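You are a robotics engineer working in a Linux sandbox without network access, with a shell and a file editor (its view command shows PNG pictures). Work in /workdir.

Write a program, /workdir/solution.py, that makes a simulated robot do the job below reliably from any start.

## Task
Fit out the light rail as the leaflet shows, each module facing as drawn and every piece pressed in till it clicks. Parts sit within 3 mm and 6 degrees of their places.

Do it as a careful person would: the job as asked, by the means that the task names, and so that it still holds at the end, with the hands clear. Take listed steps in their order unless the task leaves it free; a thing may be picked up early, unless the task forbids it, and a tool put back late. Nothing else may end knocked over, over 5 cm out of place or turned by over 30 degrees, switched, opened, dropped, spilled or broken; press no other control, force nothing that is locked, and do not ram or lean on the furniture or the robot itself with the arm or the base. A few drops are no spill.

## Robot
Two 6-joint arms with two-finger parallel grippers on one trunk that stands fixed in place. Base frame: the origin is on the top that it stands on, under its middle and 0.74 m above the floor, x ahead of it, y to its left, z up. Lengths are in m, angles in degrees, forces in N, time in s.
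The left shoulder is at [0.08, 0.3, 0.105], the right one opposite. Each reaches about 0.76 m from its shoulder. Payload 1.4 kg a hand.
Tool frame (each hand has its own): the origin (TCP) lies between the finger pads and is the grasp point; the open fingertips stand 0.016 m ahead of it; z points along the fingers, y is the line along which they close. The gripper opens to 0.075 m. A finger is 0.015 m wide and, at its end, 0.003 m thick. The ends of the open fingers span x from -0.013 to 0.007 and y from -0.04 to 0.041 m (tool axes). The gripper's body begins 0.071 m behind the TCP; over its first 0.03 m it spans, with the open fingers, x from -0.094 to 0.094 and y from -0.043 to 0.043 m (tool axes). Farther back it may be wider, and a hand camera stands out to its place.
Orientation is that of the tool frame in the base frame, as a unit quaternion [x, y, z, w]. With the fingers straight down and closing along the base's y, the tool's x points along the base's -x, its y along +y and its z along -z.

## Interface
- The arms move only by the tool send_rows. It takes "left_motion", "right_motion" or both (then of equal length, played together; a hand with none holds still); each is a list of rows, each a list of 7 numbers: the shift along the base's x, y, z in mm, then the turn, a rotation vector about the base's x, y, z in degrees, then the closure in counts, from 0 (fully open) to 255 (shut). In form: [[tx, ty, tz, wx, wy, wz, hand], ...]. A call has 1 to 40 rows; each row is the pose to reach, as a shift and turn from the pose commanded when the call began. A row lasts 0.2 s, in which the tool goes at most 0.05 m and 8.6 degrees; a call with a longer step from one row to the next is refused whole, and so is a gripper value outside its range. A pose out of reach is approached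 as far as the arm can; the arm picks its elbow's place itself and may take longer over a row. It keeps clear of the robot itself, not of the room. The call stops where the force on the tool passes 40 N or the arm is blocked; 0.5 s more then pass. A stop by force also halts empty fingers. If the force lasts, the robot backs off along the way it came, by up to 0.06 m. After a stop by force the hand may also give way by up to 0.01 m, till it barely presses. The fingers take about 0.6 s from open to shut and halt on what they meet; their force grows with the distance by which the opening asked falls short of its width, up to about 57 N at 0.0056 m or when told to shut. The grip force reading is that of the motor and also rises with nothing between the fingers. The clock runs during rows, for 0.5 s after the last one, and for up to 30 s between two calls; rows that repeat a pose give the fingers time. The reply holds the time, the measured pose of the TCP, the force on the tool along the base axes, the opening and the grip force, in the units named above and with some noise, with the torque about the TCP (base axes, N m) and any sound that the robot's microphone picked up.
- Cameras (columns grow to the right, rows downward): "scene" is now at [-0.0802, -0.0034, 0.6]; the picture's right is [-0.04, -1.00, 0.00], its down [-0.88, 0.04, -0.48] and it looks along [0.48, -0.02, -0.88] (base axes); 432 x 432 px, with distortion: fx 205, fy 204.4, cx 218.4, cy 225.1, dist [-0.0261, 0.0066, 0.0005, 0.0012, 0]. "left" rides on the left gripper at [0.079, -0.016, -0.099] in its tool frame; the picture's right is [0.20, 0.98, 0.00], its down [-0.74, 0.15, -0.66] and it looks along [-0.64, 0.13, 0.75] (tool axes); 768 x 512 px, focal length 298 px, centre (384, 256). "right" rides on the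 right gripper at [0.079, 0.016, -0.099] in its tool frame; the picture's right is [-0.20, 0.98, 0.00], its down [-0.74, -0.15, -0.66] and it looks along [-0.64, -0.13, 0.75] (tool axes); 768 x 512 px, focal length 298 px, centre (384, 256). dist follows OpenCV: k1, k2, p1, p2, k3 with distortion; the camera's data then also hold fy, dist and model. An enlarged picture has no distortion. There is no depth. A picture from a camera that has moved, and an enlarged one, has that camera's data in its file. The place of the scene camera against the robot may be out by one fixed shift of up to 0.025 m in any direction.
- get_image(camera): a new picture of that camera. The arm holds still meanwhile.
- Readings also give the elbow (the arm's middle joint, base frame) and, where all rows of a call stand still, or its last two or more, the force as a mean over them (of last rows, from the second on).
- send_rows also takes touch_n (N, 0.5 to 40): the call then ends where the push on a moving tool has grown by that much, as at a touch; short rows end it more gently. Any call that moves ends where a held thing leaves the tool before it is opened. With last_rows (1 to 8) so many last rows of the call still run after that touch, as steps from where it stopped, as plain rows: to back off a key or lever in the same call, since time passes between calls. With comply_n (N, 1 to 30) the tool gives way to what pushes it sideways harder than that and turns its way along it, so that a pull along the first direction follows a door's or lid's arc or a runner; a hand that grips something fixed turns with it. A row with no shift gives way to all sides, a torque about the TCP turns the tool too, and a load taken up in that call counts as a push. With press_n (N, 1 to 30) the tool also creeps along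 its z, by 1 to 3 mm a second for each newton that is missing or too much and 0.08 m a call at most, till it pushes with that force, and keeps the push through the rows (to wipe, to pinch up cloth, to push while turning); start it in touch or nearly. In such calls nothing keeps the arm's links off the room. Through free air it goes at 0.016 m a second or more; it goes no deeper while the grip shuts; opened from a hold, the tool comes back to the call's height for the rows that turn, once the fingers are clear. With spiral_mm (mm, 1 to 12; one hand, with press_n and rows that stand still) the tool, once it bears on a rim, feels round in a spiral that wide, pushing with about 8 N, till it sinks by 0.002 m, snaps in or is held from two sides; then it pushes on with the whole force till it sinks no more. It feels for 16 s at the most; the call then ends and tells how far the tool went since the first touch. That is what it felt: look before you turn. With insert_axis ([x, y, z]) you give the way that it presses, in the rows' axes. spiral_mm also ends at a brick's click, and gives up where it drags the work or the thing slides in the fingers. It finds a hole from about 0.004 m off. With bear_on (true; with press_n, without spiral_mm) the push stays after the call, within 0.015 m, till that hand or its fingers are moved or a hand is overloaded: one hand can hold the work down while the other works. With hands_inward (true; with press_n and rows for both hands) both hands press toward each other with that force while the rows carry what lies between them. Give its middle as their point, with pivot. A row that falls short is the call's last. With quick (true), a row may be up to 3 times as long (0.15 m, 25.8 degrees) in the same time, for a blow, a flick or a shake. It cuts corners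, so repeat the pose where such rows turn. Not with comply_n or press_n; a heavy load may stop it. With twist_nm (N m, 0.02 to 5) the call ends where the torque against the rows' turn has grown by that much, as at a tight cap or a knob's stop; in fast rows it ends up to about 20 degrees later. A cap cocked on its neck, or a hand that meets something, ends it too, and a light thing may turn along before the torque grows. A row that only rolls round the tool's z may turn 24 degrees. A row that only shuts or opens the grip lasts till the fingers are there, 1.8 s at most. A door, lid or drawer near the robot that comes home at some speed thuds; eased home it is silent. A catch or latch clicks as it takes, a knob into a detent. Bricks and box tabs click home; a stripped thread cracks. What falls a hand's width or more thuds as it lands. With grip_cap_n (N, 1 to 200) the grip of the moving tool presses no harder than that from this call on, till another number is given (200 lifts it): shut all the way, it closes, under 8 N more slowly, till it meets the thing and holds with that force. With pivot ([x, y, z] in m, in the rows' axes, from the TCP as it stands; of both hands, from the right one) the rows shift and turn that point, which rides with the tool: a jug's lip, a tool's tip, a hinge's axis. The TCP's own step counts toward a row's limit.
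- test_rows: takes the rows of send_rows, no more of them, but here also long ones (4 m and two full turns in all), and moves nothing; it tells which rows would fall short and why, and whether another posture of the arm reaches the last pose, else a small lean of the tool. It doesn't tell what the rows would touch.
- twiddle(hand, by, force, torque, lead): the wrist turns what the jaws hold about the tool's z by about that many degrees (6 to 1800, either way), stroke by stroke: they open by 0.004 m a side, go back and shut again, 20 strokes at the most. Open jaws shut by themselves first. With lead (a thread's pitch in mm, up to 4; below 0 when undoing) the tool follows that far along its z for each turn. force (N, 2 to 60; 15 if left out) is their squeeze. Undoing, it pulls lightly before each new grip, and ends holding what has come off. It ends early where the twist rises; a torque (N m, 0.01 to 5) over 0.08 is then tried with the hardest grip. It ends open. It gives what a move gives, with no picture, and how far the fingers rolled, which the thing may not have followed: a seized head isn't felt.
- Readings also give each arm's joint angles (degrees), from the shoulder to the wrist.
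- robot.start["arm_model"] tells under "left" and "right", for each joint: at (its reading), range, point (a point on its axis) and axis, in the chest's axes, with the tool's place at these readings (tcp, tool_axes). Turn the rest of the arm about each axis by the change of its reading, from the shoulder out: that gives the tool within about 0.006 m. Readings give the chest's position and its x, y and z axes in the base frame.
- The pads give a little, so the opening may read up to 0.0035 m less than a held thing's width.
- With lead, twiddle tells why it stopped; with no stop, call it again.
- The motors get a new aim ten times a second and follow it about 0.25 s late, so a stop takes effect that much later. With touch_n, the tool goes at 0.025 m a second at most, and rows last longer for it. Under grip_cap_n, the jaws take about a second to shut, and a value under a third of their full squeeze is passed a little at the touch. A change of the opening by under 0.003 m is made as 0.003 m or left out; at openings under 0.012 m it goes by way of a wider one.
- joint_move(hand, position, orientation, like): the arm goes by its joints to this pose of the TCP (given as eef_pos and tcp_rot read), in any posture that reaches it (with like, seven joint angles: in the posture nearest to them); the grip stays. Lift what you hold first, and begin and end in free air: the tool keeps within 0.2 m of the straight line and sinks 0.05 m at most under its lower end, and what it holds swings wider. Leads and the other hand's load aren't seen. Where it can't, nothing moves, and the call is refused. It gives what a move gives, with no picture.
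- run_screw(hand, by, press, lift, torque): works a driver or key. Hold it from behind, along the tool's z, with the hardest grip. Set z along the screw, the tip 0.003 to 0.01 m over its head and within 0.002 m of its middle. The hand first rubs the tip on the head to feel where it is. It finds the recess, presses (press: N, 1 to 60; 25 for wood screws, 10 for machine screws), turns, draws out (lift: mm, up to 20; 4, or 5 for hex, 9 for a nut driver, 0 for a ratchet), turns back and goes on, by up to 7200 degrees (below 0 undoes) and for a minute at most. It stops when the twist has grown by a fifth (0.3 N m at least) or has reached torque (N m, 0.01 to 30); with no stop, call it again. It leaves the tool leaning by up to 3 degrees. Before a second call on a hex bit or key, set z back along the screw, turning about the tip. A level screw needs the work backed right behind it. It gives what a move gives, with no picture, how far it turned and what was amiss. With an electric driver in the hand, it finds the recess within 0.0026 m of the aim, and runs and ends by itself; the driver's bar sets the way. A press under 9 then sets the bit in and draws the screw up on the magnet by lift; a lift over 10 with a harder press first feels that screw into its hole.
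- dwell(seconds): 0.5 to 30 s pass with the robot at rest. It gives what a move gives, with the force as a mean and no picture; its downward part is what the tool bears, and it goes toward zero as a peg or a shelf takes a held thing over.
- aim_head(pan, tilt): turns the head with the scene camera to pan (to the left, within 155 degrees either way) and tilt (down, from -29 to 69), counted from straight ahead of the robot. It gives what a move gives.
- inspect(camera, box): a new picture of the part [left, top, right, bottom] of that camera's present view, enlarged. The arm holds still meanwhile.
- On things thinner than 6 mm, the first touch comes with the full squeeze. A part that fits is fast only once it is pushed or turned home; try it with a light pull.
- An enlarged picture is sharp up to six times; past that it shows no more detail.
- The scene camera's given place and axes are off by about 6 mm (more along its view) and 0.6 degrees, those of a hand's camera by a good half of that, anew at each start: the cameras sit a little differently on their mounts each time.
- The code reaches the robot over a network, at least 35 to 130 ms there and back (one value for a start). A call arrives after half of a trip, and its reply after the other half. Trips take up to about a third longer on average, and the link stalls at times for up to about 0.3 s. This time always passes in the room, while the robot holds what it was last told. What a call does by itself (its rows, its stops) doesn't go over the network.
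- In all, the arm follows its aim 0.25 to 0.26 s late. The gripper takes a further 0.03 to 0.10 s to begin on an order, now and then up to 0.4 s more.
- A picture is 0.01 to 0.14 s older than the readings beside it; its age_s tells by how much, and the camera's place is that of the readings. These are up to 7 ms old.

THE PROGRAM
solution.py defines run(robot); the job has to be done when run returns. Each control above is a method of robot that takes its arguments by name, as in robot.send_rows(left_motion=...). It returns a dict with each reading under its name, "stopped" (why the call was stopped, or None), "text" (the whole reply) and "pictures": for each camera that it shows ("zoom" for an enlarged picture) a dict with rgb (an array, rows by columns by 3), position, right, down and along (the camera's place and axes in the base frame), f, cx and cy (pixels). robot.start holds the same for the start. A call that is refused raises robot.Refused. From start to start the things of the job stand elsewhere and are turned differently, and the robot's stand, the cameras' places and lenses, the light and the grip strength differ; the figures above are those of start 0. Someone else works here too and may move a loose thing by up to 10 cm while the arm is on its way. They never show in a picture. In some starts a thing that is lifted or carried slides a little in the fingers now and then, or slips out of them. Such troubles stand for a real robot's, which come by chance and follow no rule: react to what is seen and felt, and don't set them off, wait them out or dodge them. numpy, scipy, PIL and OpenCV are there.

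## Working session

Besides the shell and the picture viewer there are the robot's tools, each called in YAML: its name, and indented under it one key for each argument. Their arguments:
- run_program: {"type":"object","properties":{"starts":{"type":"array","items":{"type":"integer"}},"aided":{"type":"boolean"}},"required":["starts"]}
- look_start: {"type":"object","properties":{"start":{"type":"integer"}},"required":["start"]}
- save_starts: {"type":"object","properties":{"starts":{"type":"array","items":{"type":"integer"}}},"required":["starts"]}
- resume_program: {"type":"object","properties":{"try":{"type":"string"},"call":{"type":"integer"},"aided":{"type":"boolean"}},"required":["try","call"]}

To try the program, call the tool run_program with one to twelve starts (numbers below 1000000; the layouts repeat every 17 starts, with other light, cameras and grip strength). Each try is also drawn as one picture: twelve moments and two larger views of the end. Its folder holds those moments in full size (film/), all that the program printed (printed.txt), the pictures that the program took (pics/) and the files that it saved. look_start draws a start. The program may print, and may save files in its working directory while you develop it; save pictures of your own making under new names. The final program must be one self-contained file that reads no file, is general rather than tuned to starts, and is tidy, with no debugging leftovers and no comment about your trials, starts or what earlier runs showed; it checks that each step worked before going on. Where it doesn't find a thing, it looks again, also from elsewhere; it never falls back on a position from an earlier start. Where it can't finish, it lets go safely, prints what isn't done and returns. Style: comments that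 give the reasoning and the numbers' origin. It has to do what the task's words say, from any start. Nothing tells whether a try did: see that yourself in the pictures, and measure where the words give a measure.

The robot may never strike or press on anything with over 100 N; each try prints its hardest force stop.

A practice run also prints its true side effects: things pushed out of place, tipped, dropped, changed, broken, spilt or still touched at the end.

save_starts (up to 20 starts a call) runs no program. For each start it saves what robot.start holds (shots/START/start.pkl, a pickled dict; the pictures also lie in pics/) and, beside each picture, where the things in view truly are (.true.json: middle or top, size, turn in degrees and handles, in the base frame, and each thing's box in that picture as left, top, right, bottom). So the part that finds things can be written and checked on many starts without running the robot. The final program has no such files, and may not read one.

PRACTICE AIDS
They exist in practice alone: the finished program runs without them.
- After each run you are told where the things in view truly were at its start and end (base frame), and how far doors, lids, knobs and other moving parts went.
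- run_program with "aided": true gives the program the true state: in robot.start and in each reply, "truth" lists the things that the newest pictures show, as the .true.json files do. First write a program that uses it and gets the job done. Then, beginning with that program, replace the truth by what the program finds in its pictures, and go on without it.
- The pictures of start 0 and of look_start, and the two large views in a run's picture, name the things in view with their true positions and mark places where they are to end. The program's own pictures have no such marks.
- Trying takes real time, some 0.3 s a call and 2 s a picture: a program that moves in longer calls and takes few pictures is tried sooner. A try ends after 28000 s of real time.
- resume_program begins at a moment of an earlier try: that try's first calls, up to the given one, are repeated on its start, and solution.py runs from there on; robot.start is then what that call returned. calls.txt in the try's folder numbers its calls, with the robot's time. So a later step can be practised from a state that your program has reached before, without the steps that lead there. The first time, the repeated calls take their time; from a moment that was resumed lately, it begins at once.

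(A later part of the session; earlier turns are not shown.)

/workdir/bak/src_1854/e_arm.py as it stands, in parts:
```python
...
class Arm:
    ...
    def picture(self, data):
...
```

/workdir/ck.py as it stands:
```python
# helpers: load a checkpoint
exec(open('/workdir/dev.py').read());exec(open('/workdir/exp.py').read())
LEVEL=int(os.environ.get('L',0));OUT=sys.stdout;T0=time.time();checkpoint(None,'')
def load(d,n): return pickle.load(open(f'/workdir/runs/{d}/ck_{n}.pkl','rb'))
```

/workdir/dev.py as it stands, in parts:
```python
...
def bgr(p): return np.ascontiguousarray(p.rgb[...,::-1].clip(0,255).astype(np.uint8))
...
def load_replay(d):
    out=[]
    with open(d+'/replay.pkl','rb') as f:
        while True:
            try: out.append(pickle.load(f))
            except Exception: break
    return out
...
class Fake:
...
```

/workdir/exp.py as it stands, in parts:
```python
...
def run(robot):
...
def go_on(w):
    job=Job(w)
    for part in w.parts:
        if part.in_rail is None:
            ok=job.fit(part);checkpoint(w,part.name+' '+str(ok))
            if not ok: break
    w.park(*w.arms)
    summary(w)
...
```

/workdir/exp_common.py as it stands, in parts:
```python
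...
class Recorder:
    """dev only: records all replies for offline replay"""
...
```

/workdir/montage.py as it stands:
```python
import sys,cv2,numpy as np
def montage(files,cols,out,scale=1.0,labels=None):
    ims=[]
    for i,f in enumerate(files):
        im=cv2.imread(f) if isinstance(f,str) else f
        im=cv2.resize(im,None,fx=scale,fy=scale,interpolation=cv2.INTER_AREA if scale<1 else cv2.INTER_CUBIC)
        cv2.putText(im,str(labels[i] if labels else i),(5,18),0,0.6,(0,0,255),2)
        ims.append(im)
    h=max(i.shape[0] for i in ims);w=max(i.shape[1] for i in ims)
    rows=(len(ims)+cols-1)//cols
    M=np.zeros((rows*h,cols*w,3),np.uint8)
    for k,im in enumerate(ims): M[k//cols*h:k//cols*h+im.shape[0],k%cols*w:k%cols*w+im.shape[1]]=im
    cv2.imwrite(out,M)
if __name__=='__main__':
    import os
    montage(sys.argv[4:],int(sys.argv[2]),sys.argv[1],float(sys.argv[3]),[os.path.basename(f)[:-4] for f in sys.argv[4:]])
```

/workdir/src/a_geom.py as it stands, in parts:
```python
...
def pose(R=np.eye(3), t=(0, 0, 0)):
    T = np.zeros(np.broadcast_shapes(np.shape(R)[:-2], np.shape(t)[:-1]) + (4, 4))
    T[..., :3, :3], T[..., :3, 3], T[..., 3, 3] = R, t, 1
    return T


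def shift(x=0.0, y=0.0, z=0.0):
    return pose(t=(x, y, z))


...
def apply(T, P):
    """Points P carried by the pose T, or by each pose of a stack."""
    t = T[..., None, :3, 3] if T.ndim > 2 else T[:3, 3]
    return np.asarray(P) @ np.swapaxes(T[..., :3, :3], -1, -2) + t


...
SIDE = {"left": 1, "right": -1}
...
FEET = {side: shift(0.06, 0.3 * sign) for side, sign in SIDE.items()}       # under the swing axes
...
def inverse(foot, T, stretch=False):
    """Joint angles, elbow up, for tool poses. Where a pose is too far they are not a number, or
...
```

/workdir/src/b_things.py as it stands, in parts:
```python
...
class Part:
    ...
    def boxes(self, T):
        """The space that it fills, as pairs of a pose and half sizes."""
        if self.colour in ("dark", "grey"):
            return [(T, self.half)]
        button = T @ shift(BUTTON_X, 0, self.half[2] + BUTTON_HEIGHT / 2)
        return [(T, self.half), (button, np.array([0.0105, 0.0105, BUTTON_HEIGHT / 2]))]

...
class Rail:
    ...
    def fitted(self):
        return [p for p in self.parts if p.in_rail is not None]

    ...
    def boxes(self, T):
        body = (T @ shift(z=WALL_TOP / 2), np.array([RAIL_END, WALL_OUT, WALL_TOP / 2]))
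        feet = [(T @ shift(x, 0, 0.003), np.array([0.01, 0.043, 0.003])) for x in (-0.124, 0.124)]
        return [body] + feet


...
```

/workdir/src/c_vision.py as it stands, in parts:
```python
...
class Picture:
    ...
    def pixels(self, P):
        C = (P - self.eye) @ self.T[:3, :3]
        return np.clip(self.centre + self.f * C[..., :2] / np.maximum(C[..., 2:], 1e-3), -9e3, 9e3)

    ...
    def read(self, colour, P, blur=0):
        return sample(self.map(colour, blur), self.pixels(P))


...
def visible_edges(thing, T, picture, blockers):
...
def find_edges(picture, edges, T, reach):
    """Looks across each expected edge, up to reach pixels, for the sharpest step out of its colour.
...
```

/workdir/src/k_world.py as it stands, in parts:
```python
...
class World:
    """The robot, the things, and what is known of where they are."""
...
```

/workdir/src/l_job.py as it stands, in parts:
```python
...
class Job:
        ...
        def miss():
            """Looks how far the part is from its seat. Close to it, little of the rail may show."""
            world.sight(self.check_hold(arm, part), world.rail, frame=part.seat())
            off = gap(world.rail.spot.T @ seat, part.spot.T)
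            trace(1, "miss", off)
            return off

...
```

run_program:
  starts: [40,41,42,43,44,45]
  aided: true

```text
start 40: the program ran to its end; ended at 640 s after 410 calls; force stops 0; side effects: none; picture: runs/028_start40/film.png
truly, at the start (base frame, m): feed module middle [0.38, -0.286, 0.013], turned 92.0 degrees; green light module middle [0.166, -0.496, 0.016], turned -6.0 degrees; red light module middle [0.297, -0.072, 0.016], turned -149.0 degrees; white light module middle [0.327, -0.496, 0.016], turned -45.0 degrees; yellow light module middle [0.21, 0.16, 0.016], turned -138.0 degrees; purple light module middle [0.166, -0.016, 0.016], turned -125.0 degrees; end cap middle [0.294, -0.22, 0.011], turned -12.0 degrees; end cap middle [0.339, 0.043, 0.011], turned 103.0 degrees; light rail leaflet middle [0.572, -0.056, 0.133], turned -97.0 degrees
truly, at the end (base frame, m): feed module middle [0.235, 0.055, 0.021], turned -90.0 degrees; green light module middle [0.235, -0.007, 0.024], turned -90.0 degrees; red light module middle [0.235, -0.069, 0.024], turned -90.0 degrees; white light module middle [0.235, -0.131, 0.024], turned -90.0 degrees; yellow light module middle [0.235, -0.193, 0.024], turned -90.0 degrees; purple light module middle [0.235, -0.255, 0.024], turned -90.0 degrees; end cap middle [0.235, -0.299, 0.023], turned 90.0 degrees; end cap middle [0.235, 0.099, 0.024], turned -90.0 degrees
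DONE {'the red module lies the other way round': 1, 'no grasp leads to its seat': 1} real 417

start 41: the program ran to its end; ended at 755 s after 431 calls; force stops 0; side effects: none; picture: runs/028_start41/film.png
truly, at the start (base frame, m): feed module middle [0.377, 0.07, 0.013], turned -37.0 degrees; green light module middle [0.119, -0.053, 0.016], turned 170.0 degrees; red light module middle [0.082, -0.456, 0.016], turned -164.0 degrees; white light module middle [0.162, 0.126, 0.016], turned 167.0 degrees; yellow light module middle [0.233, -0.612, 0.016], turned 68.0 degrees; purple light module middle [0.002, -0.596, 0.016], turned 141.0 degrees; end cap middle [0.306, -0.291, 0.011], turned 109.0 degrees; end cap middle [0.402, -0.116, 0.011], turned 115.0 degrees
truly, at the end (base frame, m): feed module middle [0.215, -0.405, 0.021], turned 90.0 degrees; green light module middle [0.215, -0.343, 0.024], turned 90.0 degrees; red light module middle [0.215, -0.281, 0.025], turned 90.0 degrees; white light module middle [0.215, -0.219, 0.024], turned 90.0 degrees; yellow light module middle [0.215, -0.157, 0.024], turned 90.0 degrees; purple light module middle [0.215, -0.095, 0.024], turned 90.0 degrees; end cap middle [0.215, -0.449, 0.023], turned 90.0 degrees; end cap middle [0.215, -0.051, 0.023], turned -90.0 degrees
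DONE {"the feed module isn't where it was": 1, 'no grasp leads to its seat': 2, 'the red module lies the other way round': 1, 'the right arm stopped: stopped in row 6 (righ': 1, "it didn't enter its slot": 1} real 467

start 42: the program ran to its end; ended at 626 s after 434 calls; force stops 0; side effects: none; picture: runs/028_start42/film.png
truly, at the start (base frame, m): feed module middle [0.175, 0.062, 0.013], turned -19.0 degrees; green light module middle [0.382, 0.015, 0.016], turned -122.0 degrees; red light module middle [0.46, 0.418, 0.016], turned -138.0 degrees; white light module middle [0.438, 0.225, 0.016], turned 101.0 degrees; yellow light module middle [0.675, 0.348, 0.016], turned 93.0 degrees; purple light module middle [0.284, 0.317, 0.016], turned -77.0 degrees; end cap middle [0.544, 0.288, 0.011], turned 117.0 degrees; end cap middle [0.565, 0.2, 0.011], turned 90.0 degrees; light rail leaflet middle [0.634, -0.018, 0.133], turned -138.0 degrees
truly, at the end (base frame, m): feed module middle [0.488, 0.368, 0.021], turned -135.0 degrees; green light module middle [0.444, 0.324, 0.024], turned -135.0 degrees; red light module middle [0.4, 0.28, 0.024], turned -135.0 degrees; white light module middle [0.357, 0.236, 0.024], turned -135.0 degrees; yellow light module middle [0.313, 0.193, 0.024], turned -135.0 degrees; purple light module middle [0.269, 0.148, 0.024], turned -135.0 degrees; end cap middle [0.238, 0.118, 0.023], turned -135.0 degrees; end cap middle [0.519, 0.399, 0.023], turned -135.0 degrees
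DONE {"it didn't enter its slot": 1} real 423

start 43: the program ran to its end; ended at 624 s after 355 calls; force stops 0; side effects: put white is still touched; picture: runs/028_start43/film.png
truly, at the start (base frame, m): feed module middle [0.264, 0.038, 0.013], turned -30.0 degrees; green light module middle [0.337, -0.062, 0.016], turned 143.0 degrees; red light module middle [0.624, 0.449, 0.016], turned -159.0 degrees; white light module middle [0.056, 0.109, 0.016], turned 73.0 degrees; yellow light module middle [0.598, 0.669, 0.016], turned -44.0 degrees; purple light module middle [0.348, 0.328, 0.016], turned 144.0 degrees; end cap middle [0.425, 0.413, 0.011], turned -54.0 degrees; end cap middle [0.525, 0.278, 0.011], turned -93.0 degrees; light rail leaflet middle [0.645, 0.064, 0.133], turned -154.0 degrees
truly, at the end (base frame, m): feed module middle [0.488, 0.368, 0.021], turned -135.0 degrees; green light module middle [0.444, 0.324, 0.024], turned -135.0 degrees; red light module middle [0.4, 0.28, 0.024], turned -135.0 degrees; white light module middle [0.237, 0.526, 0.315], turned -129.0 degrees; yellow light module middle [0.598, 0.669, 0.016], turned -44.0 degrees; purple light module middle [0.348, 0.328, 0.016], turned 144.0 degrees; end cap middle [0.425, 0.413, 0.011], turned -54.0 degrees; end cap middle [0.525, 0.278, 0.011], turned -93.0 degrees
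NOT DONE {"the fingers don't get round it": 1, "it didn't enter its slot": 3, 'the left arm stopped: stopped in row 5 (left ': 1, "the white module isn't where it was": 1, 'the white module lies the other way round': 4, 'the left arm stopped: out of reach': 1, 'no grasp leads to its seat': 1} real 385

start 44: the program ran to its end; ended at 1852 s after 1104 calls; force stops 0; side effects: none; picture: runs/028_start44/film.png
truly, at the start (base frame, m): feed module middle [0.188, -0.633, 0.013], turned -72.0 degrees; green light module middle [0.346, -0.623, 0.016], turned -26.0 degrees; red light module middle [0.376, -0.205, 0.016], turned -92.0 degrees; white light module middle [0.184, -0.366, 0.016], turned 92.0 degrees; yellow light module middle [0.312, 0.091, 0.016], turned 138.0 degrees; purple light module middle [0.223, 0.154, 0.016], turned -103.0 degrees; end cap middle [0.409, -0.063, 0.011], turned -121.0 degrees; end cap middle [0.372, -0.324, 0.011], turned -158.0 degrees; light rail leaflet middle [0.592, -0.27, 0.133], turned -86.0 degrees
truly, at the end (base frame, m): feed module middle [0.236, -0.045, 0.023], turned -90.0 degrees; green light module middle [0.235, -0.107, 0.024], turned -90.0 degrees; red light module middle [0.235, -0.169, 0.024], turned -90.0 degrees; white light module middle [0.235, -0.231, 0.024], turned -90.0 degrees; yellow light module middle [0.235, -0.293, 0.024], turned -90.0 degrees; purple light module middle [0.235, -0.355, 0.024], turned -90.0 degrees; end cap middle [0.242, 0.01, 0.027], turned 0.0 degrees; end cap middle [0.372, -0.324, 0.011], turned -158.0 degrees
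NOT DONE {'the red module lies the other way round': 1, 'no grasp leads to its seat': 1, "it doesn't sit in the rail": 1, 'send_rows was refused: row 1 steps farther th': 1, 'the right arm stopped: stopped in row 6 (righ': 1, "the first end cap can't be found": 10} real 1026

start 45: the program ran to its end; ended at 601 s after 384 calls; force stops 0; side effects: none; picture: runs/028_start45/film.png
truly, at the start (base frame, m): feed module middle [0.321, -0.093, 0.013], turned -8.0 degrees; red light module middle [0.296, -0.003, 0.016], turned 62.0 degrees; white light module middle [0.384, -0.011, 0.016], turned 9.0 degrees; yellow light module middle [0.168, 0.037, 0.016], turned -88.0 degrees; purple light module middle [0.325, 0.092, 0.016], turned 89.0 degrees; end cap middle [0.413, 0.145, 0.011], turned -29.0 degrees; end cap middle [0.355, -0.468, 0.011], turned 124.0 degrees; light rail leaflet middle [0.581, -0.015, 0.133], turned -85.0 degrees
truly, at the end (base frame, m): feed module middle [0.235, 0.055, 0.021], turned -90.0 degrees; green light module middle [0.235, -0.007, 0.024], turned -90.0 degrees; red light module middle [0.235, -0.069, 0.024], turned -90.0 degrees; white light module middle [0.235, -0.131, 0.024], turned -90.0 degrees; yellow light module middle [0.235, -0.193, 0.024], turned -90.0 degrees; purple light module middle [0.235, -0.255, 0.024], turned -90.0 degrees; end cap middle [0.235, 0.099, 0.023], turned 90.0 degrees; end cap middle [0.235, -0.299, 0.023], turned 91.0 degrees
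DONE {"it didn't enter its slot": 1} real 383
```

```bash
cd /workdir && for s in 40 41 44; do echo "--- $s"; grep -n -B4 -A8 "other way round" runs/028_start$s/log.txt | cut -c1-150 | head -24; done; ls runs/028_start4*/fail*
```

```text
--- 40
36-seat True [0.39 -0.51 1.02 | -1.18 -0.72 0.06]
37-== green module True call 148 clock 259 real 157
38-PLAN red module right True 0.6 tilt 0 0 elbow [ 99. 110.]
39-  @call 151
40:red module: the red module lies the other way round
41-  @call 151
42-red module: no grasp leads to its seat
43-PLAN red module right True 1.4 tilt 30 30 elbow [131. 135.]
44-take [-0.49 -0.37  0.17]
45-grip 0.039 52.0
46-sight red module True 0.76 76 moved [-0.07 0.18 -0.45 | 0.42 -0.08 -0.15] sig [1.92 0.82 1.93 | 0.68 2.19 0.70]
47-sight red module False 0.76 76 moved [-0.06 0.18 -0.46 | 0.41 -0.08 -0.15] sig [4.65 0.82 4.66 | 0.68 8.75 0.70]
48-sight red module False 0.76 76 moved [-0.07 0.18 -0.46 | 0.41 -0.08 -0.15] sig [10.08 0.82 10.08 | 0.68 28.37 0.70]
--- 41
56-PLAN red module right True 1.5 tilt -10 -10 elbow [140. 142.]
57-sight red module True 0.77 105 moved [-2.18 1.64 0.45 | 0.85 -0.11 0.17] sig [3.68 3.86 1.81 | 0.74 0.65 1.67]
58-sight red module False 0.78 106 moved [-2.16 1.63 0.38 | 0.82 0.07 0.15] sig [9.25 9.32 1.81 | 0.74 0.65 11.44]
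59-  @call 176
60:red module: the red module lies the other way round
61-  @call 176
62-red module: no grasp leads to its seat
63-PLAN red module right True 2.4 tilt 15 15 elbow [142. 144.]
64-take [-1.04  0.67  0.78]
65-grip 0.039 57.8
66-HELD True 0.9 [ 203.43 -281.97   20.  ] 15
67-sight red module True 0.8 83 moved [0.59 0.04 0.46 | 0.37 -0.31 -0.26] sig [0.85 0.73 0.83 | 0.57 0.68 0.47]
68-sight red module True 0.79 82 moved [0.02 0.21 0.01 | 0.79 -0.13 -0.00] sig [0.80 0.72 0.79 | 0.53 0.63 0.43]
--- 44
45-seat True [0.36 -0.37 0.44 | -0.37 -0.59 -0.17]
46-== green module True call 176 clock 292 real 185
47-PLAN red module right True 0.6 tilt 0 0 elbow [103. 126.]
48-  @call 179
49:red module: the red module lies the other way round
50-  @call 179
51-red module: no grasp leads to its seat
52-PLAN red module right True 1.2 tilt -15 -15 elbow [115. 143.]
53-take [ 1.1  -1.79  0.94]
54-take [-1.61 -0.38 -1.89]
55-take [0.75 0.07 1.78]
56-grip 0.0389 59.3
57-HELD True 1.0 [ 236.07 -167.59   20.  ] -15
runs/028_start41/fail_113_feed.jpg
runs/028_start41/fail_238_rail.jpg
runs/028_start41/fail_54_rail.jpg
runs/028_start41/fail_63_yellow.jpg
runs/028_start43/fail_278_white.jpg
runs/028_start43/fail_30_red.jpg
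runs/028_start44/fail_1087_first.jpg
runs/028_start44/fail_355_first.jpg
runs/028_start44/fail_553_first.jpg
runs/028_start44/fail_624_first.jpg
```

```bash
cd /workdir && sed -n '/== red module/,$p' runs/028_start43/log.txt | cut -c1-150 | grep -v "^sight" | head -90
```

```text
== red module True call 195 clock 304 real 201
PLAN white module left True 1.1 tilt 10 10 elbow [138. 113.]
take [1.24 1.07 0.25]
grip 0.0391 58.6
HELD True 0.7 [353.18 233.08  20.  ] 10
miss [1.74 -1.03 35.64 | -0.02 0.39 -0.22]
miss [0.75 0.30 35.92 | -0.11 0.34 -0.24]
miss [-0.69 -0.62 11.87 | -0.07 0.09 0.00]
miss [1.40 0.09 6.87 | 0.14 0.34 0.11]
  @call 217
white module: it didn't enter its slot
HELD True 2.3 [353.19 233.07  20.  ] 9
miss [-0.83 -0.11 36.93 | 0.10 0.07 0.17]
miss [0.27 -0.31 11.85 | -0.07 0.02 0.02]
miss [1.41 0.10 6.78 | 0.03 0.34 0.18]
  @call 226
white module: it didn't enter its slot
HELD False 3.5 [130.  70.  13.] 9
put 1.0626854267634793 [0.33 -1.30 1.06 | 0.00 0.00 0.00]
PLAN white module left True 1.5 tilt -15 -15 elbow [132. 127.]
take [0.14 0.55 0.67]
grip 0.0391 58.5
HELD True 1.5 [353.2  232.97  20.  ] -15
  @call 250
white module: the left arm stopped: stopped in row 5 (left hand): the held thing left the tool; the commanded pose is now the measured one
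PLAN white module left False 7.8 tilt 5 5 elbow [ 96. 123.]
take [-0.08  0.1  -0.48]
grip 0.0568 59.3
HELD False 7.6 [130.  70.  20.] 4
put 0.331320543612075 [0.03 0.18 0.33 | 0.00 0.00 0.00]
PLAN white module right False 5.6 tilt -45 45 elbow [106.  91.]
  unseen white module 278
  @call 279
white module: the white module isn't where it was
PLAN white module left False 5.8 tilt 45 -37 elbow [151. 122.]
  @call 282
white module: the white module lies the other way round
PLAN white module right False 5.6 tilt 45 -37 elbow [106. 154.]
  @call 286
white module: the white module lies the other way round
PLAN white module left False 6.7 tilt -40 34 elbow [156. 151.]
  @call 294
white module: the left arm stopped: out of reach
PLAN white module left False 6.8 tilt 25 -41 elbow [136. 160.]
  @call 297
white module: the white module lies the other way round
PLAN white module right False 6.4 tilt -25 49 elbow [105. 148.]
take [ 0.34 -0.54 -0.22]
grip 0.0571 58.8
HELD False 5.6 [130.   -50.    17.59] 49
put 7.44024444839388 [7.76 -0.15 4.81 | 0.00 0.00 0.00]
PLAN white module left True 1.8 tilt -15 -15 elbow [109.  98.]
  @call 322
white module: the white module lies the other way round
  @call 322
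white module: no grasp leads to its seat
PLAN white module left True 2.0 tilt 35 35 elbow [109. 126.]
take [ 0.98  1.18 -1.36]
take [-0.47 -0.44 -1.05]
grip 0.0391 58.9
hold [0.28 -0.02 -8.89 | -0.02 1.26 0.03]
HELD True 0.8 [353.44 232.8   20.  ] 34
miss [1.71 -1.61 33.86 | -0.89 -0.56 -0.36]
miss [1.30 -0.07 35.73 | 0.06 -0.36 0.25]
miss [0.83 -1.10 11.65 | -0.43 -0.04 -0.25]
miss [-0.53 0.17 10.93 | 0.22 0.18 0.39]
miss [1.88 0.04 6.69 | 0.17 1.21 0.07]
  @call 352
white module: it didn't enter its slot
== white module False call 354 clock 620 real 384
```

```bash
cd /workdir && export OMP_NUM_THREADS=1 && cat tq.py tt.py; python tq.py runs/028_start43 left 208 227 | cut -c1-220; grep -h -B3 "didn't enter" runs/028_start4[125]/log.txt | grep miss | cut -c1-100
```

```text
exec(open('/workdir/dev.py').read())
log=load_replay(sys.argv[1]);side=sys.argv[2];a,b=map(int,sys.argv[3:5]);F=FEET[side]
def rp(r): return pose(Rotation.from_quat(r[side+'_tcp_rot']).as_matrix(),r[side+'_eef_pos'])
aim=rp(log[0][2]);np.set_printoptions(precision=2,suppress=True,linewidth=200)
for k,(n,args,r) in enumerate(log):
    if n=='send_rows' and side+'_motion' in args:
        rows=np.array(args[side+'_motion']);P=pose(Rotation.from_rotvec(rows[:,3:6],degrees=True).as_matrix()@aim[:3,:3],aim[:3,3]+rows[:,:3]/1000);aim=P[-1]
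        if r['stopped']: aim=rp(r)
        J=np.array(r[side+'_joint angles'])
        if a<=k<=b: print(k,len(rows),'cmd',inverse(F,aim)[1:4].round(1),'cmd-read',inverse(F,aim)-inverse(F,rp(r)),'dxyz',((aim-rp(r))[:3,3]*1000).round(1),'F',r[side+'_ft_force'],(r['stopped'] or '')[:20],J[[1,3,4]],'short' in r['text'])
    elif a<=k<=b and n=='dwell': print(k,'dwell','cmd-read',inverse(F,aim)-inverse(F,rp(r)))
exec(open('/workdir/dev.py').read())
log=load_replay(sys.argv[1]);a,b=map(int,sys.argv[3:5]);last=None
for k,(n,args,r) in enumerate(log):
    if a<=k<=b and 'truth' in r and 'pictures' in r and r['pictures']:
        v=[(t['centre'],t.get('yaw')) for t in r['truth'] if sys.argv[2] in t['name']]
        if v and v!=last: print(k,v);last=v
208 6 cmd [  8.  103.6  63.4] cmd-read [ 0.43  0.61 -0.74  0.29  0.25  0.16] dxyz [2.8 2.4 0.1] F [-3.7, 1.2, -1.7]  [  7.4 104.4  63. ] False
210 4 cmd [  8.8 106.9  59.9] cmd-read [ 0.11  0.61  0.06 -0.23 -0.09 -0.31] dxyz [ 0.3  0.4 -3.2] F [-1.0, -0.3, -1.1]  [  8.2 106.9  60.1] False
212 3 cmd [  9.2 105.4  60.9] cmd-read [ 0.34  0.57 -0.84  0.47 -0.33 -0.36] dxyz [2.  0.7 0.8] F [-1.3, -0.5, -0.8]  [  8.7 106.2  60.5] False
214 5 cmd [ 10.6 110.6  54.7] cmd-read [ 0.11  0.47  0.35 -0.47 -0.22 -0.24] dxyz [-0.5  0.1 -3.7] F [0.1, -0.8, -0.2]  [ 10.1 110.2  55.1] False
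216 10 cmd [ 12.1 112.6  53. ] cmd-read [ 0.03  1.76  1.39 -0.8   0.62  0.41] dxyz [ -6.    2.8 -14.3] F [0.5, -0.8, 7.8]  [ 10.4 111.3  53.7] False
218 2 cmd [ 10.2 111.1  53.7] cmd-read [ 0.08 -0.09  0.05 -0.25  0.04  0.1 ] dxyz [1.  0.3 0.2] F [0.6, -0.9, 1.1]  [ 10.2 111.1  53.9] False
219 6 cmd [  7.3 101.2  65.7] cmd-read [-0.08 -0.99 -0.58  0.32  0.16  0.22] dxyz [ 1.6 -0.3  7.3] F [-0.6, 0.7, -1.7]  [  8.3 101.8  65.3] False
221 5 cmd [  9.5 106.   60.5] cmd-read [-0.03  0.57  0.33 -0.5  -0.28 -0.31] dxyz [-0.3 -0.8 -4.2] F [0.5, -0.2, 0.8]  [  8.9 105.7  60.9] False
223 5 cmd [ 10.8 110.4  54.9] cmd-read [-0.32  0.55  0.38 -0.58 -0.1  -0.42] dxyz [-0.9 -1.6 -4.3] F [0.8, -0.2, -0.2]  [ 10.2 110.   55.4] False
225 10 cmd [ 12.4 112.4  53.1] cmd-read [ 0.06  1.77  1.43 -1.05  0.39  0.06] dxyz [ -5.5   2.4 -14.5] F [0.0, 0.5, 9.3]  [ 10.6 111.   54.1] False
227 2 cmd [ 10.5 110.8  54. ] cmd-read [-0.02 -0.01  0.07 -0.35 -0.04  0.18] dxyz [ 1.1 -0.5 -0.3] F [0.5, 0.5, 1.6]  [ 10.4 110.9  54.2] False
miss [0.49 0.35 12.20 | 0.37 -0.01 0.07]
miss [2.36 0.31 5.40 | 0.11 -0.53 0.15]
miss [1.71 0.23 6.52 | 0.16 0.09 -0.09]
miss [-0.47 -0.46 11.73 | -0.55 0.08 0.23]
miss [-0.38 -2.28 8.75 | -0.02 0.25 0.32]
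```

```bash
cd /workdir && export OMP_NUM_THREADS=1 && cat > drift.py <<'E'
exec(open('/workdir/dev.py').read())
np.set_printoptions(precision=2,suppress=True,linewidth=200)
def rp(r,side): return pose(Rotation.from_quat(r[side+'_tcp_rot']).as_matrix(),r[side+'_eef_pos'])
for d in sys.argv[1:]:
    log=load_replay(d);last={}
    for k,(n,args,r) in enumerate(log):
        if n=='send_rows' and 'refused' not in r:
            side=[s for s in SIDE if s+'_motion' in args][0];rows=np.array(args[side+'_motion'])
            T=rp(r,side);q=inverse(FEET[side],T)
            if len(rows)==10 and side in last and rows[-1,6]==255 and rows[-1,2]>-30 and T[2,3]<0.06 and log[k-1][0]=='get_image':
                T0,q0,n0=last[side]
                qe=inverse(FEET[side],shift(z=T[2,3]-T0[2,3])@T0)
                print(d[-2:],k,side,'prev rows',n0,'dxyz',(T-T0)[:3,3]*1000,'dq-dq_straight',q-qe,'dq_str',qe-q0,'F',r[side+'_ft_force'])
            last[side]=T,q,len(rows)
E
python drift.py runs/028_start4[0-3] | cut -c1-200
```

```text
40 109 right prev rows 5 dxyz [-0.4  1.6 -9.4] dq-dq_straight [ 0.05  0.15 -0.25 -0.01  0.36  0.57] dq_str [ 0.    0.28  1.71 -1.99  0.    0.  ] F [1.3, 1.4, 7.9]
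40 140 right prev rows 5 dxyz [-0.8  1.7 -6.1] dq-dq_straight [ 0.09 -0.04  0.01 -0.3   0.24 -0.27] dq_str [ 0.    0.3   0.99 -1.29  0.    0.  ] F [0.6, 0.9, 7.6]
40 176 right prev rows 5 dxyz [ 0.   1.3 -5.7] dq-dq_straight [ 0.2   0.61 -0.65  0.45 -0.11 -0.27] dq_str [ 0.    0.47  0.99 -1.46  0.    0.  ] F [-2.1, -0.3, 8.3]
40 230 right prev rows 5 dxyz [ 0.1  1.2 -5.6] dq-dq_straight [ 0.06  0.31 -0.33  0.12  0.12 -0.06] dq_str [ 0.    0.4   0.93 -1.33  0.    0.  ] F [-0.1, -0.4, 8.6]
40 261 right prev rows 5 dxyz [-0.2  1.6 -3.9] dq-dq_straight [ 0.38 -0.1   0.1  -0.28  0.02 -0.  ] dq_str [ 0.    0.26  0.75 -1.    0.    0.  ] F [0.2, -0.3, 6.7]
40 289 right prev rows 5 dxyz [ 0.4  0.5 -5. ] dq-dq_straight [ 0.11  0.41 -0.26  0.09 -0.01 -0.08] dq_str [ 0.    0.3   0.99 -1.29  0.    0.  ] F [-0.4, 0.8, 6.4]
40 352 right prev rows 5 dxyz [-0.8 -0.2 -8.5] dq-dq_straight [ 0.06  0.26 -0.44  0.52 -0.01 -0.29] dq_str [ 0.    0.14  1.71 -1.85  0.    0.  ] F [1.3, 1.3, 8.2]
40 400 right prev rows 5 dxyz [-0.4 -1.1 -5.6] dq-dq_straight [-0.63  0.01  0.04 -0.05  0.3   0.79] dq_str [ 0.    0.34  1.11 -1.44  0.    0.  ] F [0.0, 0.4, 6.9]
41 141 right prev rows 5 dxyz [-1.   0.6 -5.4] dq-dq_straight [-0.15 -0.47  0.37 -0.13  0.12  0.31] dq_str [ 0.    0.4   0.96 -1.37  0.    0.  ] F [-0.2, -0.6, 6.9]
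41 166 right prev rows 5 dxyz [-0.3 -1.1 -7. ] dq-dq_straight [-0.21  0.   -0.05 -0.02 -0.14  0.2 ] dq_str [ 0.    0.61  1.23 -1.84  0.    0.  ] F [-0.4, 0.1, 9.0]
41 199 right prev rows 5 dxyz [-0.3 -0.1 -5. ] dq-dq_straight [-0.15 -0.01  0.    0.    0.1   0.4 ] dq_str [ 0.    0.26  1.02 -1.28  0.    0.  ] F [-0.2, -0.6, 7.8]
41 230 right prev rows 5 dxyz [-0.9  0.7 -7.1] dq-dq_straight [ 0.2  -0.29  0.17 -0.11  0.12 -0.29] dq_str [ 0.    0.5   1.32 -1.83  0.    0.  ] F [0.6, 0.6, 6.6]
41 255 right prev rows 5 dxyz [-1.   1.6 -5.7] dq-dq_straight [ 0.26 -0.37  0.19 -0.38  0.17 -0.44] dq_str [ 0.    0.52  0.78 -1.3   0.    0.  ] F [0.2, 0.6, 5.3]
41 302 right prev rows 5 dxyz [-0.5  1.5 -7.1] dq-dq_straight [ 0.24 -0.13  0.12 -0.37  0.   -0.17] dq_str [ 0.    0.48  1.19 -1.67  0.    0.  ] F [0.7, 0.1, 7.9]
41 311 right prev rows 5 dxyz [ 0.1  0.2 -5.5] dq-dq_straight [ 0.01 -0.05  0.05 -0.12 -0.03 -0.1 ] dq_str [ 0.    0.37  0.92 -1.3   0.    0.  ] F [0.3, 0.1, 6.6]
41 360 right prev rows 5 dxyz [-1.8  0.1 -5.4] dq-dq_straight [-0.41 -0.36  0.33 -0.08  0.15  0.4 ] dq_str [ 0.    0.36  0.95 -1.32  0.    0.  ] F [2.1, -0.3, 6.7]
41 421 right prev rows 5 dxyz [-0.8  0.6 -5.9] dq-dq_straight [ 0.16 -0.37  0.42 -0.52 -0.06 -0.49] dq_str [ 0.    0.34  0.96 -1.3   0.    0.  ] F [1.4, 0.4, 5.8]
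42 117 left prev rows 5 dxyz [ 0.1  0.5 -4.4] dq-dq_straight [ 0.04  0.06 -0.1   0.08  0.14  0.32] dq_str [ 0.    0.08  0.87 -0.95  0.    0.  ] F [1.1, 0.0, 5.7]
42 142 left prev rows 5 dxyz [ 0.7 -0.2 -4.7] dq-dq_straight [-0.03  0.15 -0.23  0.09  0.    0.14] dq_str [ 0.    0.14  0.86 -1.    0.    0.  ] F [-1.6, 0.0, 5.9]
42 175 left prev rows 5 dxyz [ 1.3  0.  -3.7] dq-dq_straight [-0.01  0.17 -0.2  -0.07  0.07  0.14] dq_str [ 0.    0.23  0.6  -0.83  0.    0.  ] F [-0.2, -0.8, 6.7]
42 185 left prev rows 5 dxyz [ 0.5  2.1 -8. ] dq-dq_straight [ 0.1   0.06 -0.06 -0.02  0.51 -0.01] dq_str [ 0.    0.49  1.29 -1.78  0.    0.  ] F [-0.5, 0.0, 6.6]
42 210 left prev rows 5 dxyz [-0.1  0.4 -8. ] dq-dq_straight [ 0.12 -0.54  0.65 -0.68 -0.09 -0.02] dq_str [ 0.    0.51  1.26 -1.77  0.    0.  ] F [-0.6, -0.8, 6.9]
42 254 left prev rows 5 dxyz [ 0.9  0.7 -6. ] dq-dq_straight [ 0.11  0.11 -0.12 -0.    0.15 -0.01] dq_str [ 0.    0.41  1.01 -1.42  0.    0.  ] F [0.2, -0.6, 7.3]
42 281 left prev rows 5 dxyz [-0.9 -0.9 -6.6] dq-dq_straight [-0.08  0.1  -0.16  0.18 -0.32  0.08] dq_str [ 0.    0.48  1.12 -1.6   0.    0.  ] F [-0.1, 0.7, 6.1]
42 350 left prev rows 5 dxyz [-0.3  0.6 -6.5] dq-dq_straight [ 0.08 -0.05  0.08 -0.05 -0.02 -0.08] dq_str [ 0.    0.07  1.35 -1.43  0.    0.  ] F [2.8, -0.2, 7.2]
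42 425 left prev rows 5 dxyz [-0.4 -0.8 -7.2] dq-dq_straight [-0.04  0.21 -0.24  0.19 -0.21 -0.1 ] dq_str [ 0.    0.48  1.24 -1.72  0.    0.  ] F [0.4, -0.1, 7.9]
43 134 left prev rows 5 dxyz [-0.2  0.6 -5. ] dq-dq_straight [ 0.05 -0.02  0.02  0.03  0.12  0.09] dq_str [ 0.    0.25  0.81 -1.06  0.    0.  ] F [-1.4, 1.0, 6.8]
43 186 left prev rows 5 dxyz [ 0.6  0.7 -6.3] dq-dq_straight [ 0.2   0.04 -0.06 -0.05 -0.11  0.18] dq_str [ 0.    0.53  0.96 -1.49  0.    0.  ] F [-0.8, -0.9, 6.3]
43 216 left prev rows 5 dxyz [ 0.2 -0.2 -5.6] dq-dq_straight [ 0.01 -0.11  0.13 -0.16 -0.03  0.24] dq_str [ 0.    0.36  0.9  -1.26  0.    0.  ] F [0.5, -0.8, 7.8]
43 225 left prev rows 5 dxyz [ 0.3  1.  -5.9] dq-dq_straight [ 0.14 -0.05  0.05 -0.02  0.16  0.33] dq_str [ 0.    0.38  0.95 -1.33  0.    0.  ] F [0.0, 0.5, 9.3]
43 351 left prev rows 5 dxyz [-0.7 -0.4 -4.9] dq-dq_straight [-0.13 -0.11  0.11  0.   -0.01 -0.14] dq_str [ 0.    0.37  0.81 -1.18  0.    0.  ] F [-0.3, -0.3, 6.7]
```

```bash
cd /workdir && export OMP_NUM_THREADS=1 && python tt.py runs/028_start43 white 207 228; L=2 S=0.6 python rp.py runs/028_start43 195 b43 215,217 200 60 560 330 | tail -22 | cut -c1-170
```

```text
209 [([0.355, 0.233, 0.074], -136.0)]
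211 [([0.355, 0.236, 0.06], -135.0)]
213 [([0.356, 0.236, 0.06], -135.0)]
215 [([0.357, 0.237, 0.036], -135.0)]
217 [([0.357, 0.237, 0.03], -135.0)]
220 [([0.358, 0.237, 0.081], -135.0)]
222 [([0.357, 0.237, 0.061], -135.0)]
224 [([0.356, 0.236, 0.036], -135.0)]
226 [([0.357, 0.236, 0.031], -135.0)]
sight white module True 0.98 59 moved [-0.02 0.07 0.04 | 0.30 0.08 -0.15] sig [0.80 0.72 0.82 | 0.54 0.65 0.46]
hold [-0.02 0.01 0.02 | 0.06 0.04 -0.04]
sight rail True 0.85 260 moved [-0.20 0.29 -0.44 | -0.04 -0.04 0.03] sig [1.45 1.36 1.29 | 0.49 0.42 0.41]
miss [1.74 -1.03 35.64 | -0.02 0.39 -0.22]
learn [0.93 -0.31 -0.19 | -0.13 -0.33 0.24] [np.float64(-0.38), np.float64(-0.1), np.float64(0.08), np.float64(-0.02), np.float64(0.38), np.float64(0.14)]
sight white module True 1.0 60 moved [-0.05 0.04 -0.01 | 0.19 0.10 -0.12] sig [0.80 0.72 0.80 | 0.52 0.64 0.43]
hold [-0.02 0.01 0.00 | 0.04 0.04 -0.03]
sight rail True 0.87 263 moved [0.10 -0.01 0.17 | -0.14 0.05 0.01] sig [1.19 1.08 1.01 | 0.45 0.37 0.37]
miss [0.75 0.30 35.92 | -0.11 0.34 -0.24]
learn [-0.35 0.48 -0.09 | -0.13 0.02 0.01] [np.float64(0.07), np.float64(0.05), np.float64(-0.1), np.float64(0.15), np.float64(0.05), np.float64(-0.06)]
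sight white module True 1.0 55 moved [-0.08 0.07 -0.03 | 0.34 0.10 -0.10] sig [0.80 0.71 0.80 | 0.51 0.64 0.42]
hold [-0.03 0.01 -0.00 | 0.04 0.03 -0.02]
sight rail True 0.86 212 moved [0.37 0.12 -0.22 | -0.07 -0.10 0.00] sig [1.53 1.46 1.26 | 0.48 0.41 0.42]
miss [-0.69 -0.62 11.87 | -0.07 0.09 0.00]
sight white module True 1.0 53 moved [-0.15 0.03 -0.09 | 0.21 0.17 -0.08] sig [0.80 0.71 0.80 | 0.51 0.65 0.41]
hold [-0.03 0.00 -0.01 | 0.02 0.06 -0.01]
sight rail True 0.75 184 moved [-2.58 -0.35 -0.87 | -0.49 -0.45 0.13] sig [1.35 1.26 1.12 | 0.46 0.39 0.40]
sight rail False 0.76 185 moved [-2.59 -0.34 -0.89 | -0.58 -0.46 0.14] sig [7.88 8.34 7.40 | 1.80 1.50 1.64]
miss [1.40 0.09 6.87 | 0.14 0.34 0.11]
  @call 217
white module: it didn't enter its slot
diverged call 218 send_rows
```

View /workdir/v/b43.png

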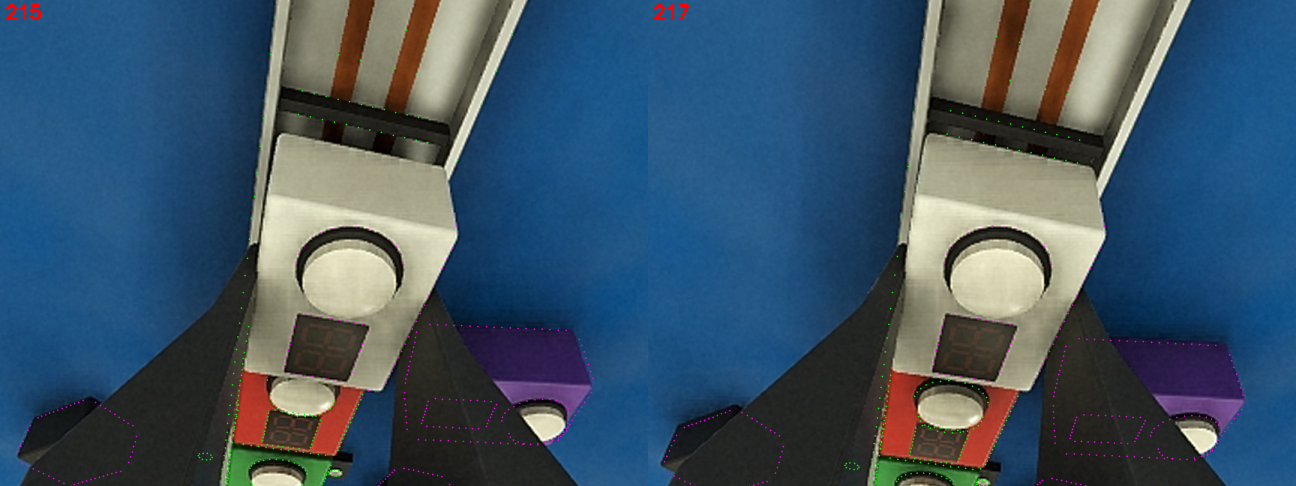

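```bash
cd /workdir && export OMP_NUM_THREADS=1 && grep -v "^sight" runs/028_start44/log.txt | cut -c1-150 | sed -n '1,22p'; echo ...;  grep -v "^sight" runs/028_start44/log.txt | grep -B14 -A14 "doesn't sit" | cut -c1-150; echo ...; sed -n '/== purple/,$p' runs/028_start44/log.txt | cut -c1-150 | head -40; python tt.py runs/028_start44 feed 0 200 | tail -8
```

```text
fingers 1.0 [-5.91 4.19 2.61 | -0.01 -0.04 0.04]
fingers 0.96 [4.82 -1.00 -1.66 | 0.13 0.20 0.09]
arrow {0: np.float32(0.0)}
arrow {0: np.float32(0.0), 180: np.float32(0.8050139)}
== survey call 84 clock 158 real 99
PLAN feed module right False 2.6 tilt 5 5 elbow [ 94. 115.]
take [ 0.54  0.54 -0.25]
grip 0.0389 59.2
HELD False 2.7 [130. -50.  13.] 5
put 1.386395177745317 [0.81 -1.83 1.39 | 0.00 0.00 0.00]
PLAN feed module right True 0.6 tilt 0 0 elbow [127. 101.]
take [ 1.01 -2.08 -1.3 ]
take [2.05 0.43 0.53]
grip 0.0389 58.9
HELD True 0.6 [236.42 -42.34  20.  ] 0
miss [-0.55 -1.30 36.33 | -0.23 -0.12 -0.01]
miss [-0.37 -0.58 12.54 | -0.28 -0.20 -0.11]
miss [-0.25 0.09 5.11 | -0.03 0.35 -0.09]
['heard: snap']
press 12 True [0.9, 0.8, 12.8] [-0.82 -1.31 -0.83 | -0.44 -0.06 0.14]
seat True [-1.10 0.16 -1.84 | -0.24 0.50 -0.03]
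== feed module True call 129 clock 229 real 143
...
hold [2.71 -0.24 1.86 | -0.01 -18.65 0.05]
hold [-2.75 0.08 -0.64 | 0.04 19.34 0.00]
miss [-2.12 0.94 35.61 | 0.46 19.21 -0.07]
miss [-0.08 1.87 35.40 | -0.10 0.50 -0.19]
miss [0.80 1.37 14.00 | 0.01 1.42 -0.29]
miss [0.92 0.44 12.12 | -0.08 -0.05 -0.15]
miss [-0.59 0.31 10.35 | 0.26 0.22 0.04]
miss [-0.43 -0.33 6.32 | 0.08 0.13 -0.02]
press 12 False [0.3, -1.7, 14.3] [-0.44 -0.93 3.62 | -0.00 0.05 -0.02]
press 16 False [1.5, -0.9, 18.2] [-0.63 -1.33 3.32 | -0.01 0.04 -0.02]
['heard: snap']
press 20 True [0.1, -1.3, 20.8] [-0.20 -1.16 -1.08 | -0.25 -0.35 0.13]
seat True [2.93 -2.27 4.61 | -4.20 0.68 1.62]
  @call 394
first end cap: it doesn't sit in the rail
PLAN first end cap left True 0.6 tilt 10 10 elbow [ 95. 100.]
take [-0.57 -1.24  1.54]
take [ 3.33 -8.8   1.04]
  @call 405
first end cap: send_rows was refused: row 1 steps farther than a row can; nothing moved
PLAN first end cap right True 1.2 tilt 38 25 elbow [129. 116.]
take [0.26 3.08 0.04]
take [-0.1   1.15  0.32]
grip 0.0403 59.1
['heard: pop']
  @call 422
first end cap: the right arm stopped: stopped in row 6 (right hand): the held thing left the tool; the commanded pose is now the measured one
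  @call 492
first end cap: the first end cap can't be found
...
== purple module True call 332 clock 499 real 335
ribs 0.11 0.06 0.8 0.6 0.18
PLAN first end cap left False 5.1 tilt -35 47 elbow [ 55. 120.]
sight first end cap True 0.72 38 moved [1.46 0.35 -0.16 | 0.31 0.06 0.03] sig [1.82 1.28 2.04 | 0.62 0.71 0.69]
sight first end cap False 0.81 43 moved [1.14 0.30 -0.11 | 0.45 -0.12 0.16] sig [1.82 8.58 8.73 | 11.33 0.71 0.69]
take [0.87 0.25 3.55]
sight first end cap True 0.67 36 moved [0.24 -0.62 2.49 | -0.29 0.64 -0.40] sig [1.34 0.96 1.51 | 0.55 0.70 0.65]
sight first end cap False 0.69 37 moved [0.27 -0.62 2.53 | -0.30 0.54 -0.43] sig [1.34 8.54 8.62 | 11.33 0.70 0.65]
take [-1.59 -1.53  0.61]
grip 0.0389 58.2
HELD False 4.0 [ 130.   -110.     17.51] 39
  unseen first end cap 355
put 1.567602863994679 [0.59 0.84 1.57 | 0.00 0.00 0.00]
PLAN first end cap right True 0.1 tilt 5 5 elbow [130.  95.]
take [-0.43  0.49  0.82]
grip 0.0389 58.8
HELD True 0.1 [236.64  -0.32  22.5 ] 4
sight first end cap False 0.65 24 moved [4.97 -2.29 4.44 | -0.30 -7.60 0.53] sig [0.91 0.73 1.01 | 0.62 1.48 0.62]
sight first end cap True 0.69 24 moved [3.99 -1.87 3.55 | -0.23 -14.12 0.13] sig [4.33 0.73 4.36 | 0.62 8.60 0.62]
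sight first end cap False 0.69 24 moved [3.71 -1.73 3.18 | -0.12 -15.63 0.03] sig [9.94 0.73 9.95 | 0.62 28.32 0.62]
hold [2.71 -0.24 1.86 | -0.01 -18.65 0.05]
sight rail True 0.67 103 moved [-0.63 -1.06 4.63 | 0.41 0.35 0.18] sig [4.00 4.42 2.90 | 0.75 0.83 1.05]
sight rail False 0.68 104 moved [-0.65 -1.06 4.60 | 0.41 0.35 0.17] sig [9.91 9.55 8.49 | 1.56 1.98 1.91]
sight first end cap False 1.0 37 moved [-3.08 0.31 -0.85 | 0.06 19.16 -0.24] sig [1.26 0.73 1.00 | 0.59 5.91 0.61]
hold [-2.75 0.08 -0.64 | 0.04 19.34 0.00]
sight rail True 0.69 90 moved [-0.62 -0.12 -0.74 | -0.15 -0.04 -0.08] sig [2.34 2.51 2.25 | 0.57 0.61 0.62]
sight rail False 0.71 93 moved [-0.64 -0.12 -0.77 | -0.19 -0.05 -0.08] sig [9.01 8.99 9.08 | 1.57 1.84 1.70]
miss [-2.12 0.94 35.61 | 0.46 19.21 -0.07]
sight rail True 0.73 109 moved [-0.16 -1.01 0.15 | 0.10 -0.42 0.19] sig [2.34 2.38 2.05 | 0.64 0.61 0.62]
sight rail False 0.73 109 moved [-0.19 -1.01 -0.00 | 0.05 -0.56 0.19] sig [9.14 8.62 8.17 | 1.51 1.91 1.72]
miss [-0.08 1.87 35.40 | -0.10 0.50 -0.19]
miss [0.80 1.37 14.00 | 0.01 1.42 -0.29]
miss [0.92 0.44 12.12 | -0.08 -0.05 -0.15]
miss [-0.59 0.31 10.35 | 0.26 0.22 0.04]
miss [-0.43 -0.33 6.32 | 0.08 0.13 -0.02]
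press 12 False [0.3, -1.7, 14.3] [-0.44 -0.93 3.62 | -0.00 0.05 -0.02]
press 16 False [1.5, -0.9, 18.2] [-0.63 -1.33 3.32 | -0.01 0.04 -0.02]
['heard: snap']
press 20 True [0.1, -1.3, 20.8] [-0.20 -1.16 -1.08 | -0.25 -0.35 0.13]
sight rail True 0.74 112 moved [0.59 2.33 2.19 | 0.22 0.71 -0.27] sig [3.68 3.57 3.17 | 0.68 0.82 0.75]
98 [([0.132, -0.056, 0.061], 149.0)]
104 [([0.129, -0.055, 0.013], 150.0)]
116 [([0.13, -0.054, 0.064], 150.0)]
118 [([0.231, -0.041, 0.069], -90.0)]
120 [([0.234, -0.044, 0.058], -90.0)]
122 [([0.234, -0.045, 0.034], -90.0)]
124 [([0.235, -0.045, 0.026], -90.0)]
129 [([0.235, -0.045, 0.021], -90.0)]
```

```bash
cd /workdir && export OMP_NUM_THREADS=1 && L=1 S=0.55 C=3 python rp.py runs/028_start44 332 b44 345,355,372,374,376,394 230 100 530 350 | grep -n "diverged\|call" | head; python - <<'E'
exec(open('/workdir/dev.py').read())
log=load_replay('runs/028_start44');print([k for k in range(332,396) if log[k][0]=='get_image'])
E
```

```text
42:  @call 394
45:diverged call 395 send_rows
[332, 334, 337, 343, 345, 347, 349, 352, 355, 361, 366, 368, 370, 373, 375, 377, 379, 381, 383, 385, 387, 394]
```

```bash
cd /workdir && export OMP_NUM_THREADS=1 && L=0 S=0.5 C=3 python rp.py runs/028_start44 332 b44 347,355,373,375,383,394 230 100 530 350 >/dev/null; ls v/b44.png
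```

```text
v/b44.png
```

View /workdir/v/b44.png

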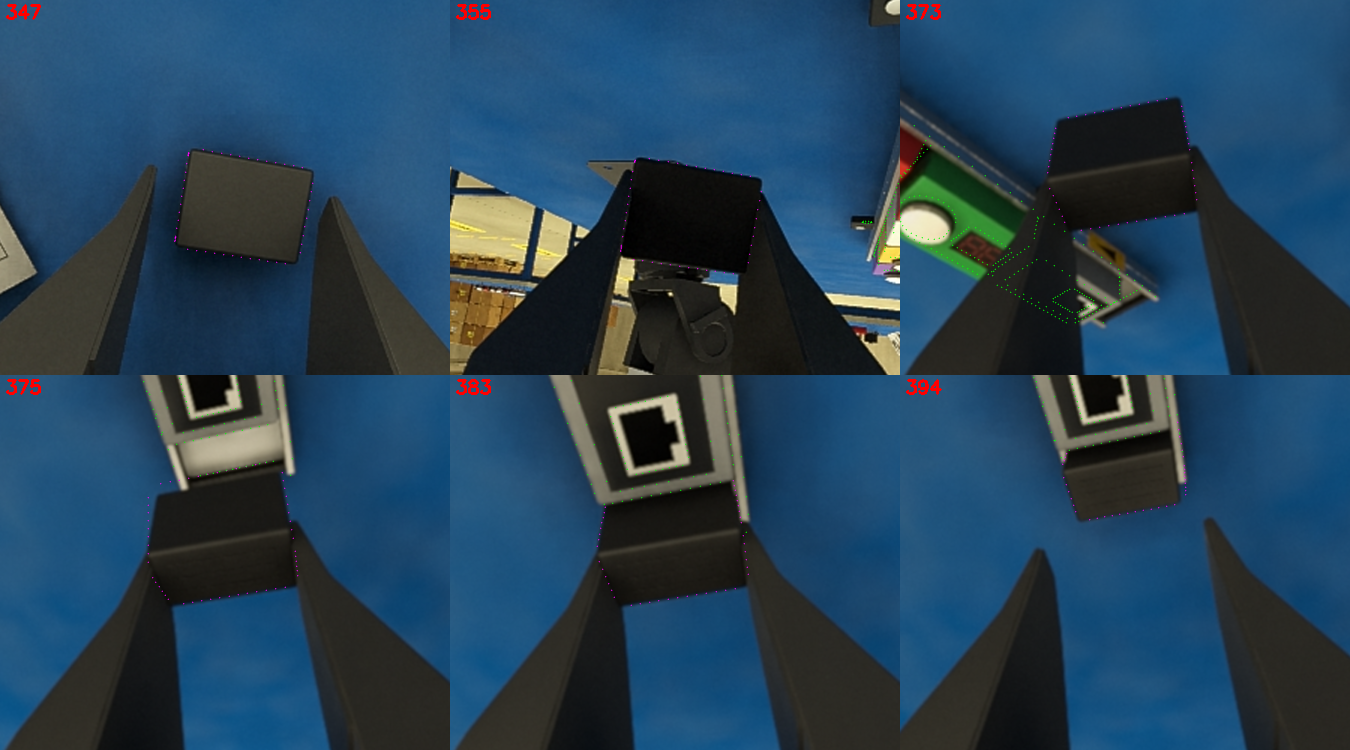

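```bash
cd /workdir && export OMP_NUM_THREADS=1 && cat > miss.py <<'E'
# python miss.py out RUN:CK:CALL:name ... : shows found (green) / missed (red) edges of a thing after its sight
exec(open('/workdir/ck.py').read())
ims=[]
old=World.sight
for spec in sys.argv[2:]:
    d,ck,call,name=spec.split(':');d=glob.glob(f'/workdir/runs/{d}')[0];fake=Fake(d,int(call)+1);got=[]
    def s(self,picture,thing,**o):
        r=old(self,picture,thing,**o)
        if fake.k==int(call) and thing.name.startswith(name) and not got:
            T=thing.spot.T;e=visible_edges(thing,T,picture,self.boxes(thing,*self.rail.fitted() if thing is self.rail else ()))
            uv,across,in_view,found=find_edges(picture,e,T,1.5);P=picture.pixels(apply(T,e['at']))
            lo=np.maximum(P[in_view].min(0)-15,0).astype(int);hi=(P[in_view].max(0)+15).astype(int);im=bgr(picture)[lo[1]:hi[1],lo[0]:hi[0]]
            k=440/max(im.shape[:2]);im=cv2.resize(im,None,fx=k,fy=k,interpolation=cv2.INTER_CUBIC)
            for p,v,f in zip(P,in_view,found):
                if v: cv2.circle(im,tuple(((p-lo+.5)*k-.5).round().astype(int).tolist()),2,(0,255,0) if f else (255,255,0),-1)
            got.append(im)
        return r
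    World.sight=s
    try:
        if ck=='-': run(fake)
        else:
            w=pickle.load(open(f'{d}/ck_{ck}.pkl','rb'));w.link.robot=Recorder(fake);w.link.robot.n=fake.k=int(ck);go_on(w)
    except Diverged as e: pass
    if got: f='/tmp/%s_%s.png'%(d[-2:],call);cv2.imwrite(f,got[0]);ims.append(f)
os.system('python /workdir/montage.py /workdir/v/%s.png 3 1 '%sys.argv[1]+' '.join(ims))
E
python miss.py m1 028_start40:148:151:red 028_start41:173:176:red 028_start44:176:179:red | tail -3; ls runs/028_start41/ck*
```

```text
red module: the red module lies the other way round
  @call 179
red module: no grasp leads to its seat
runs/028_start41/ck_149.pkl
runs/028_start41/ck_173.pkl
runs/028_start41/ck_206.pkl
runs/028_start41/ck_238.pkl
runs/028_start41/ck_262.pkl
runs/028_start41/ck_318.pkl
runs/028_start41/ck_369.pkl
runs/028_start41/ck_429.pkl
runs/028_start41/ck_89.pkl
```

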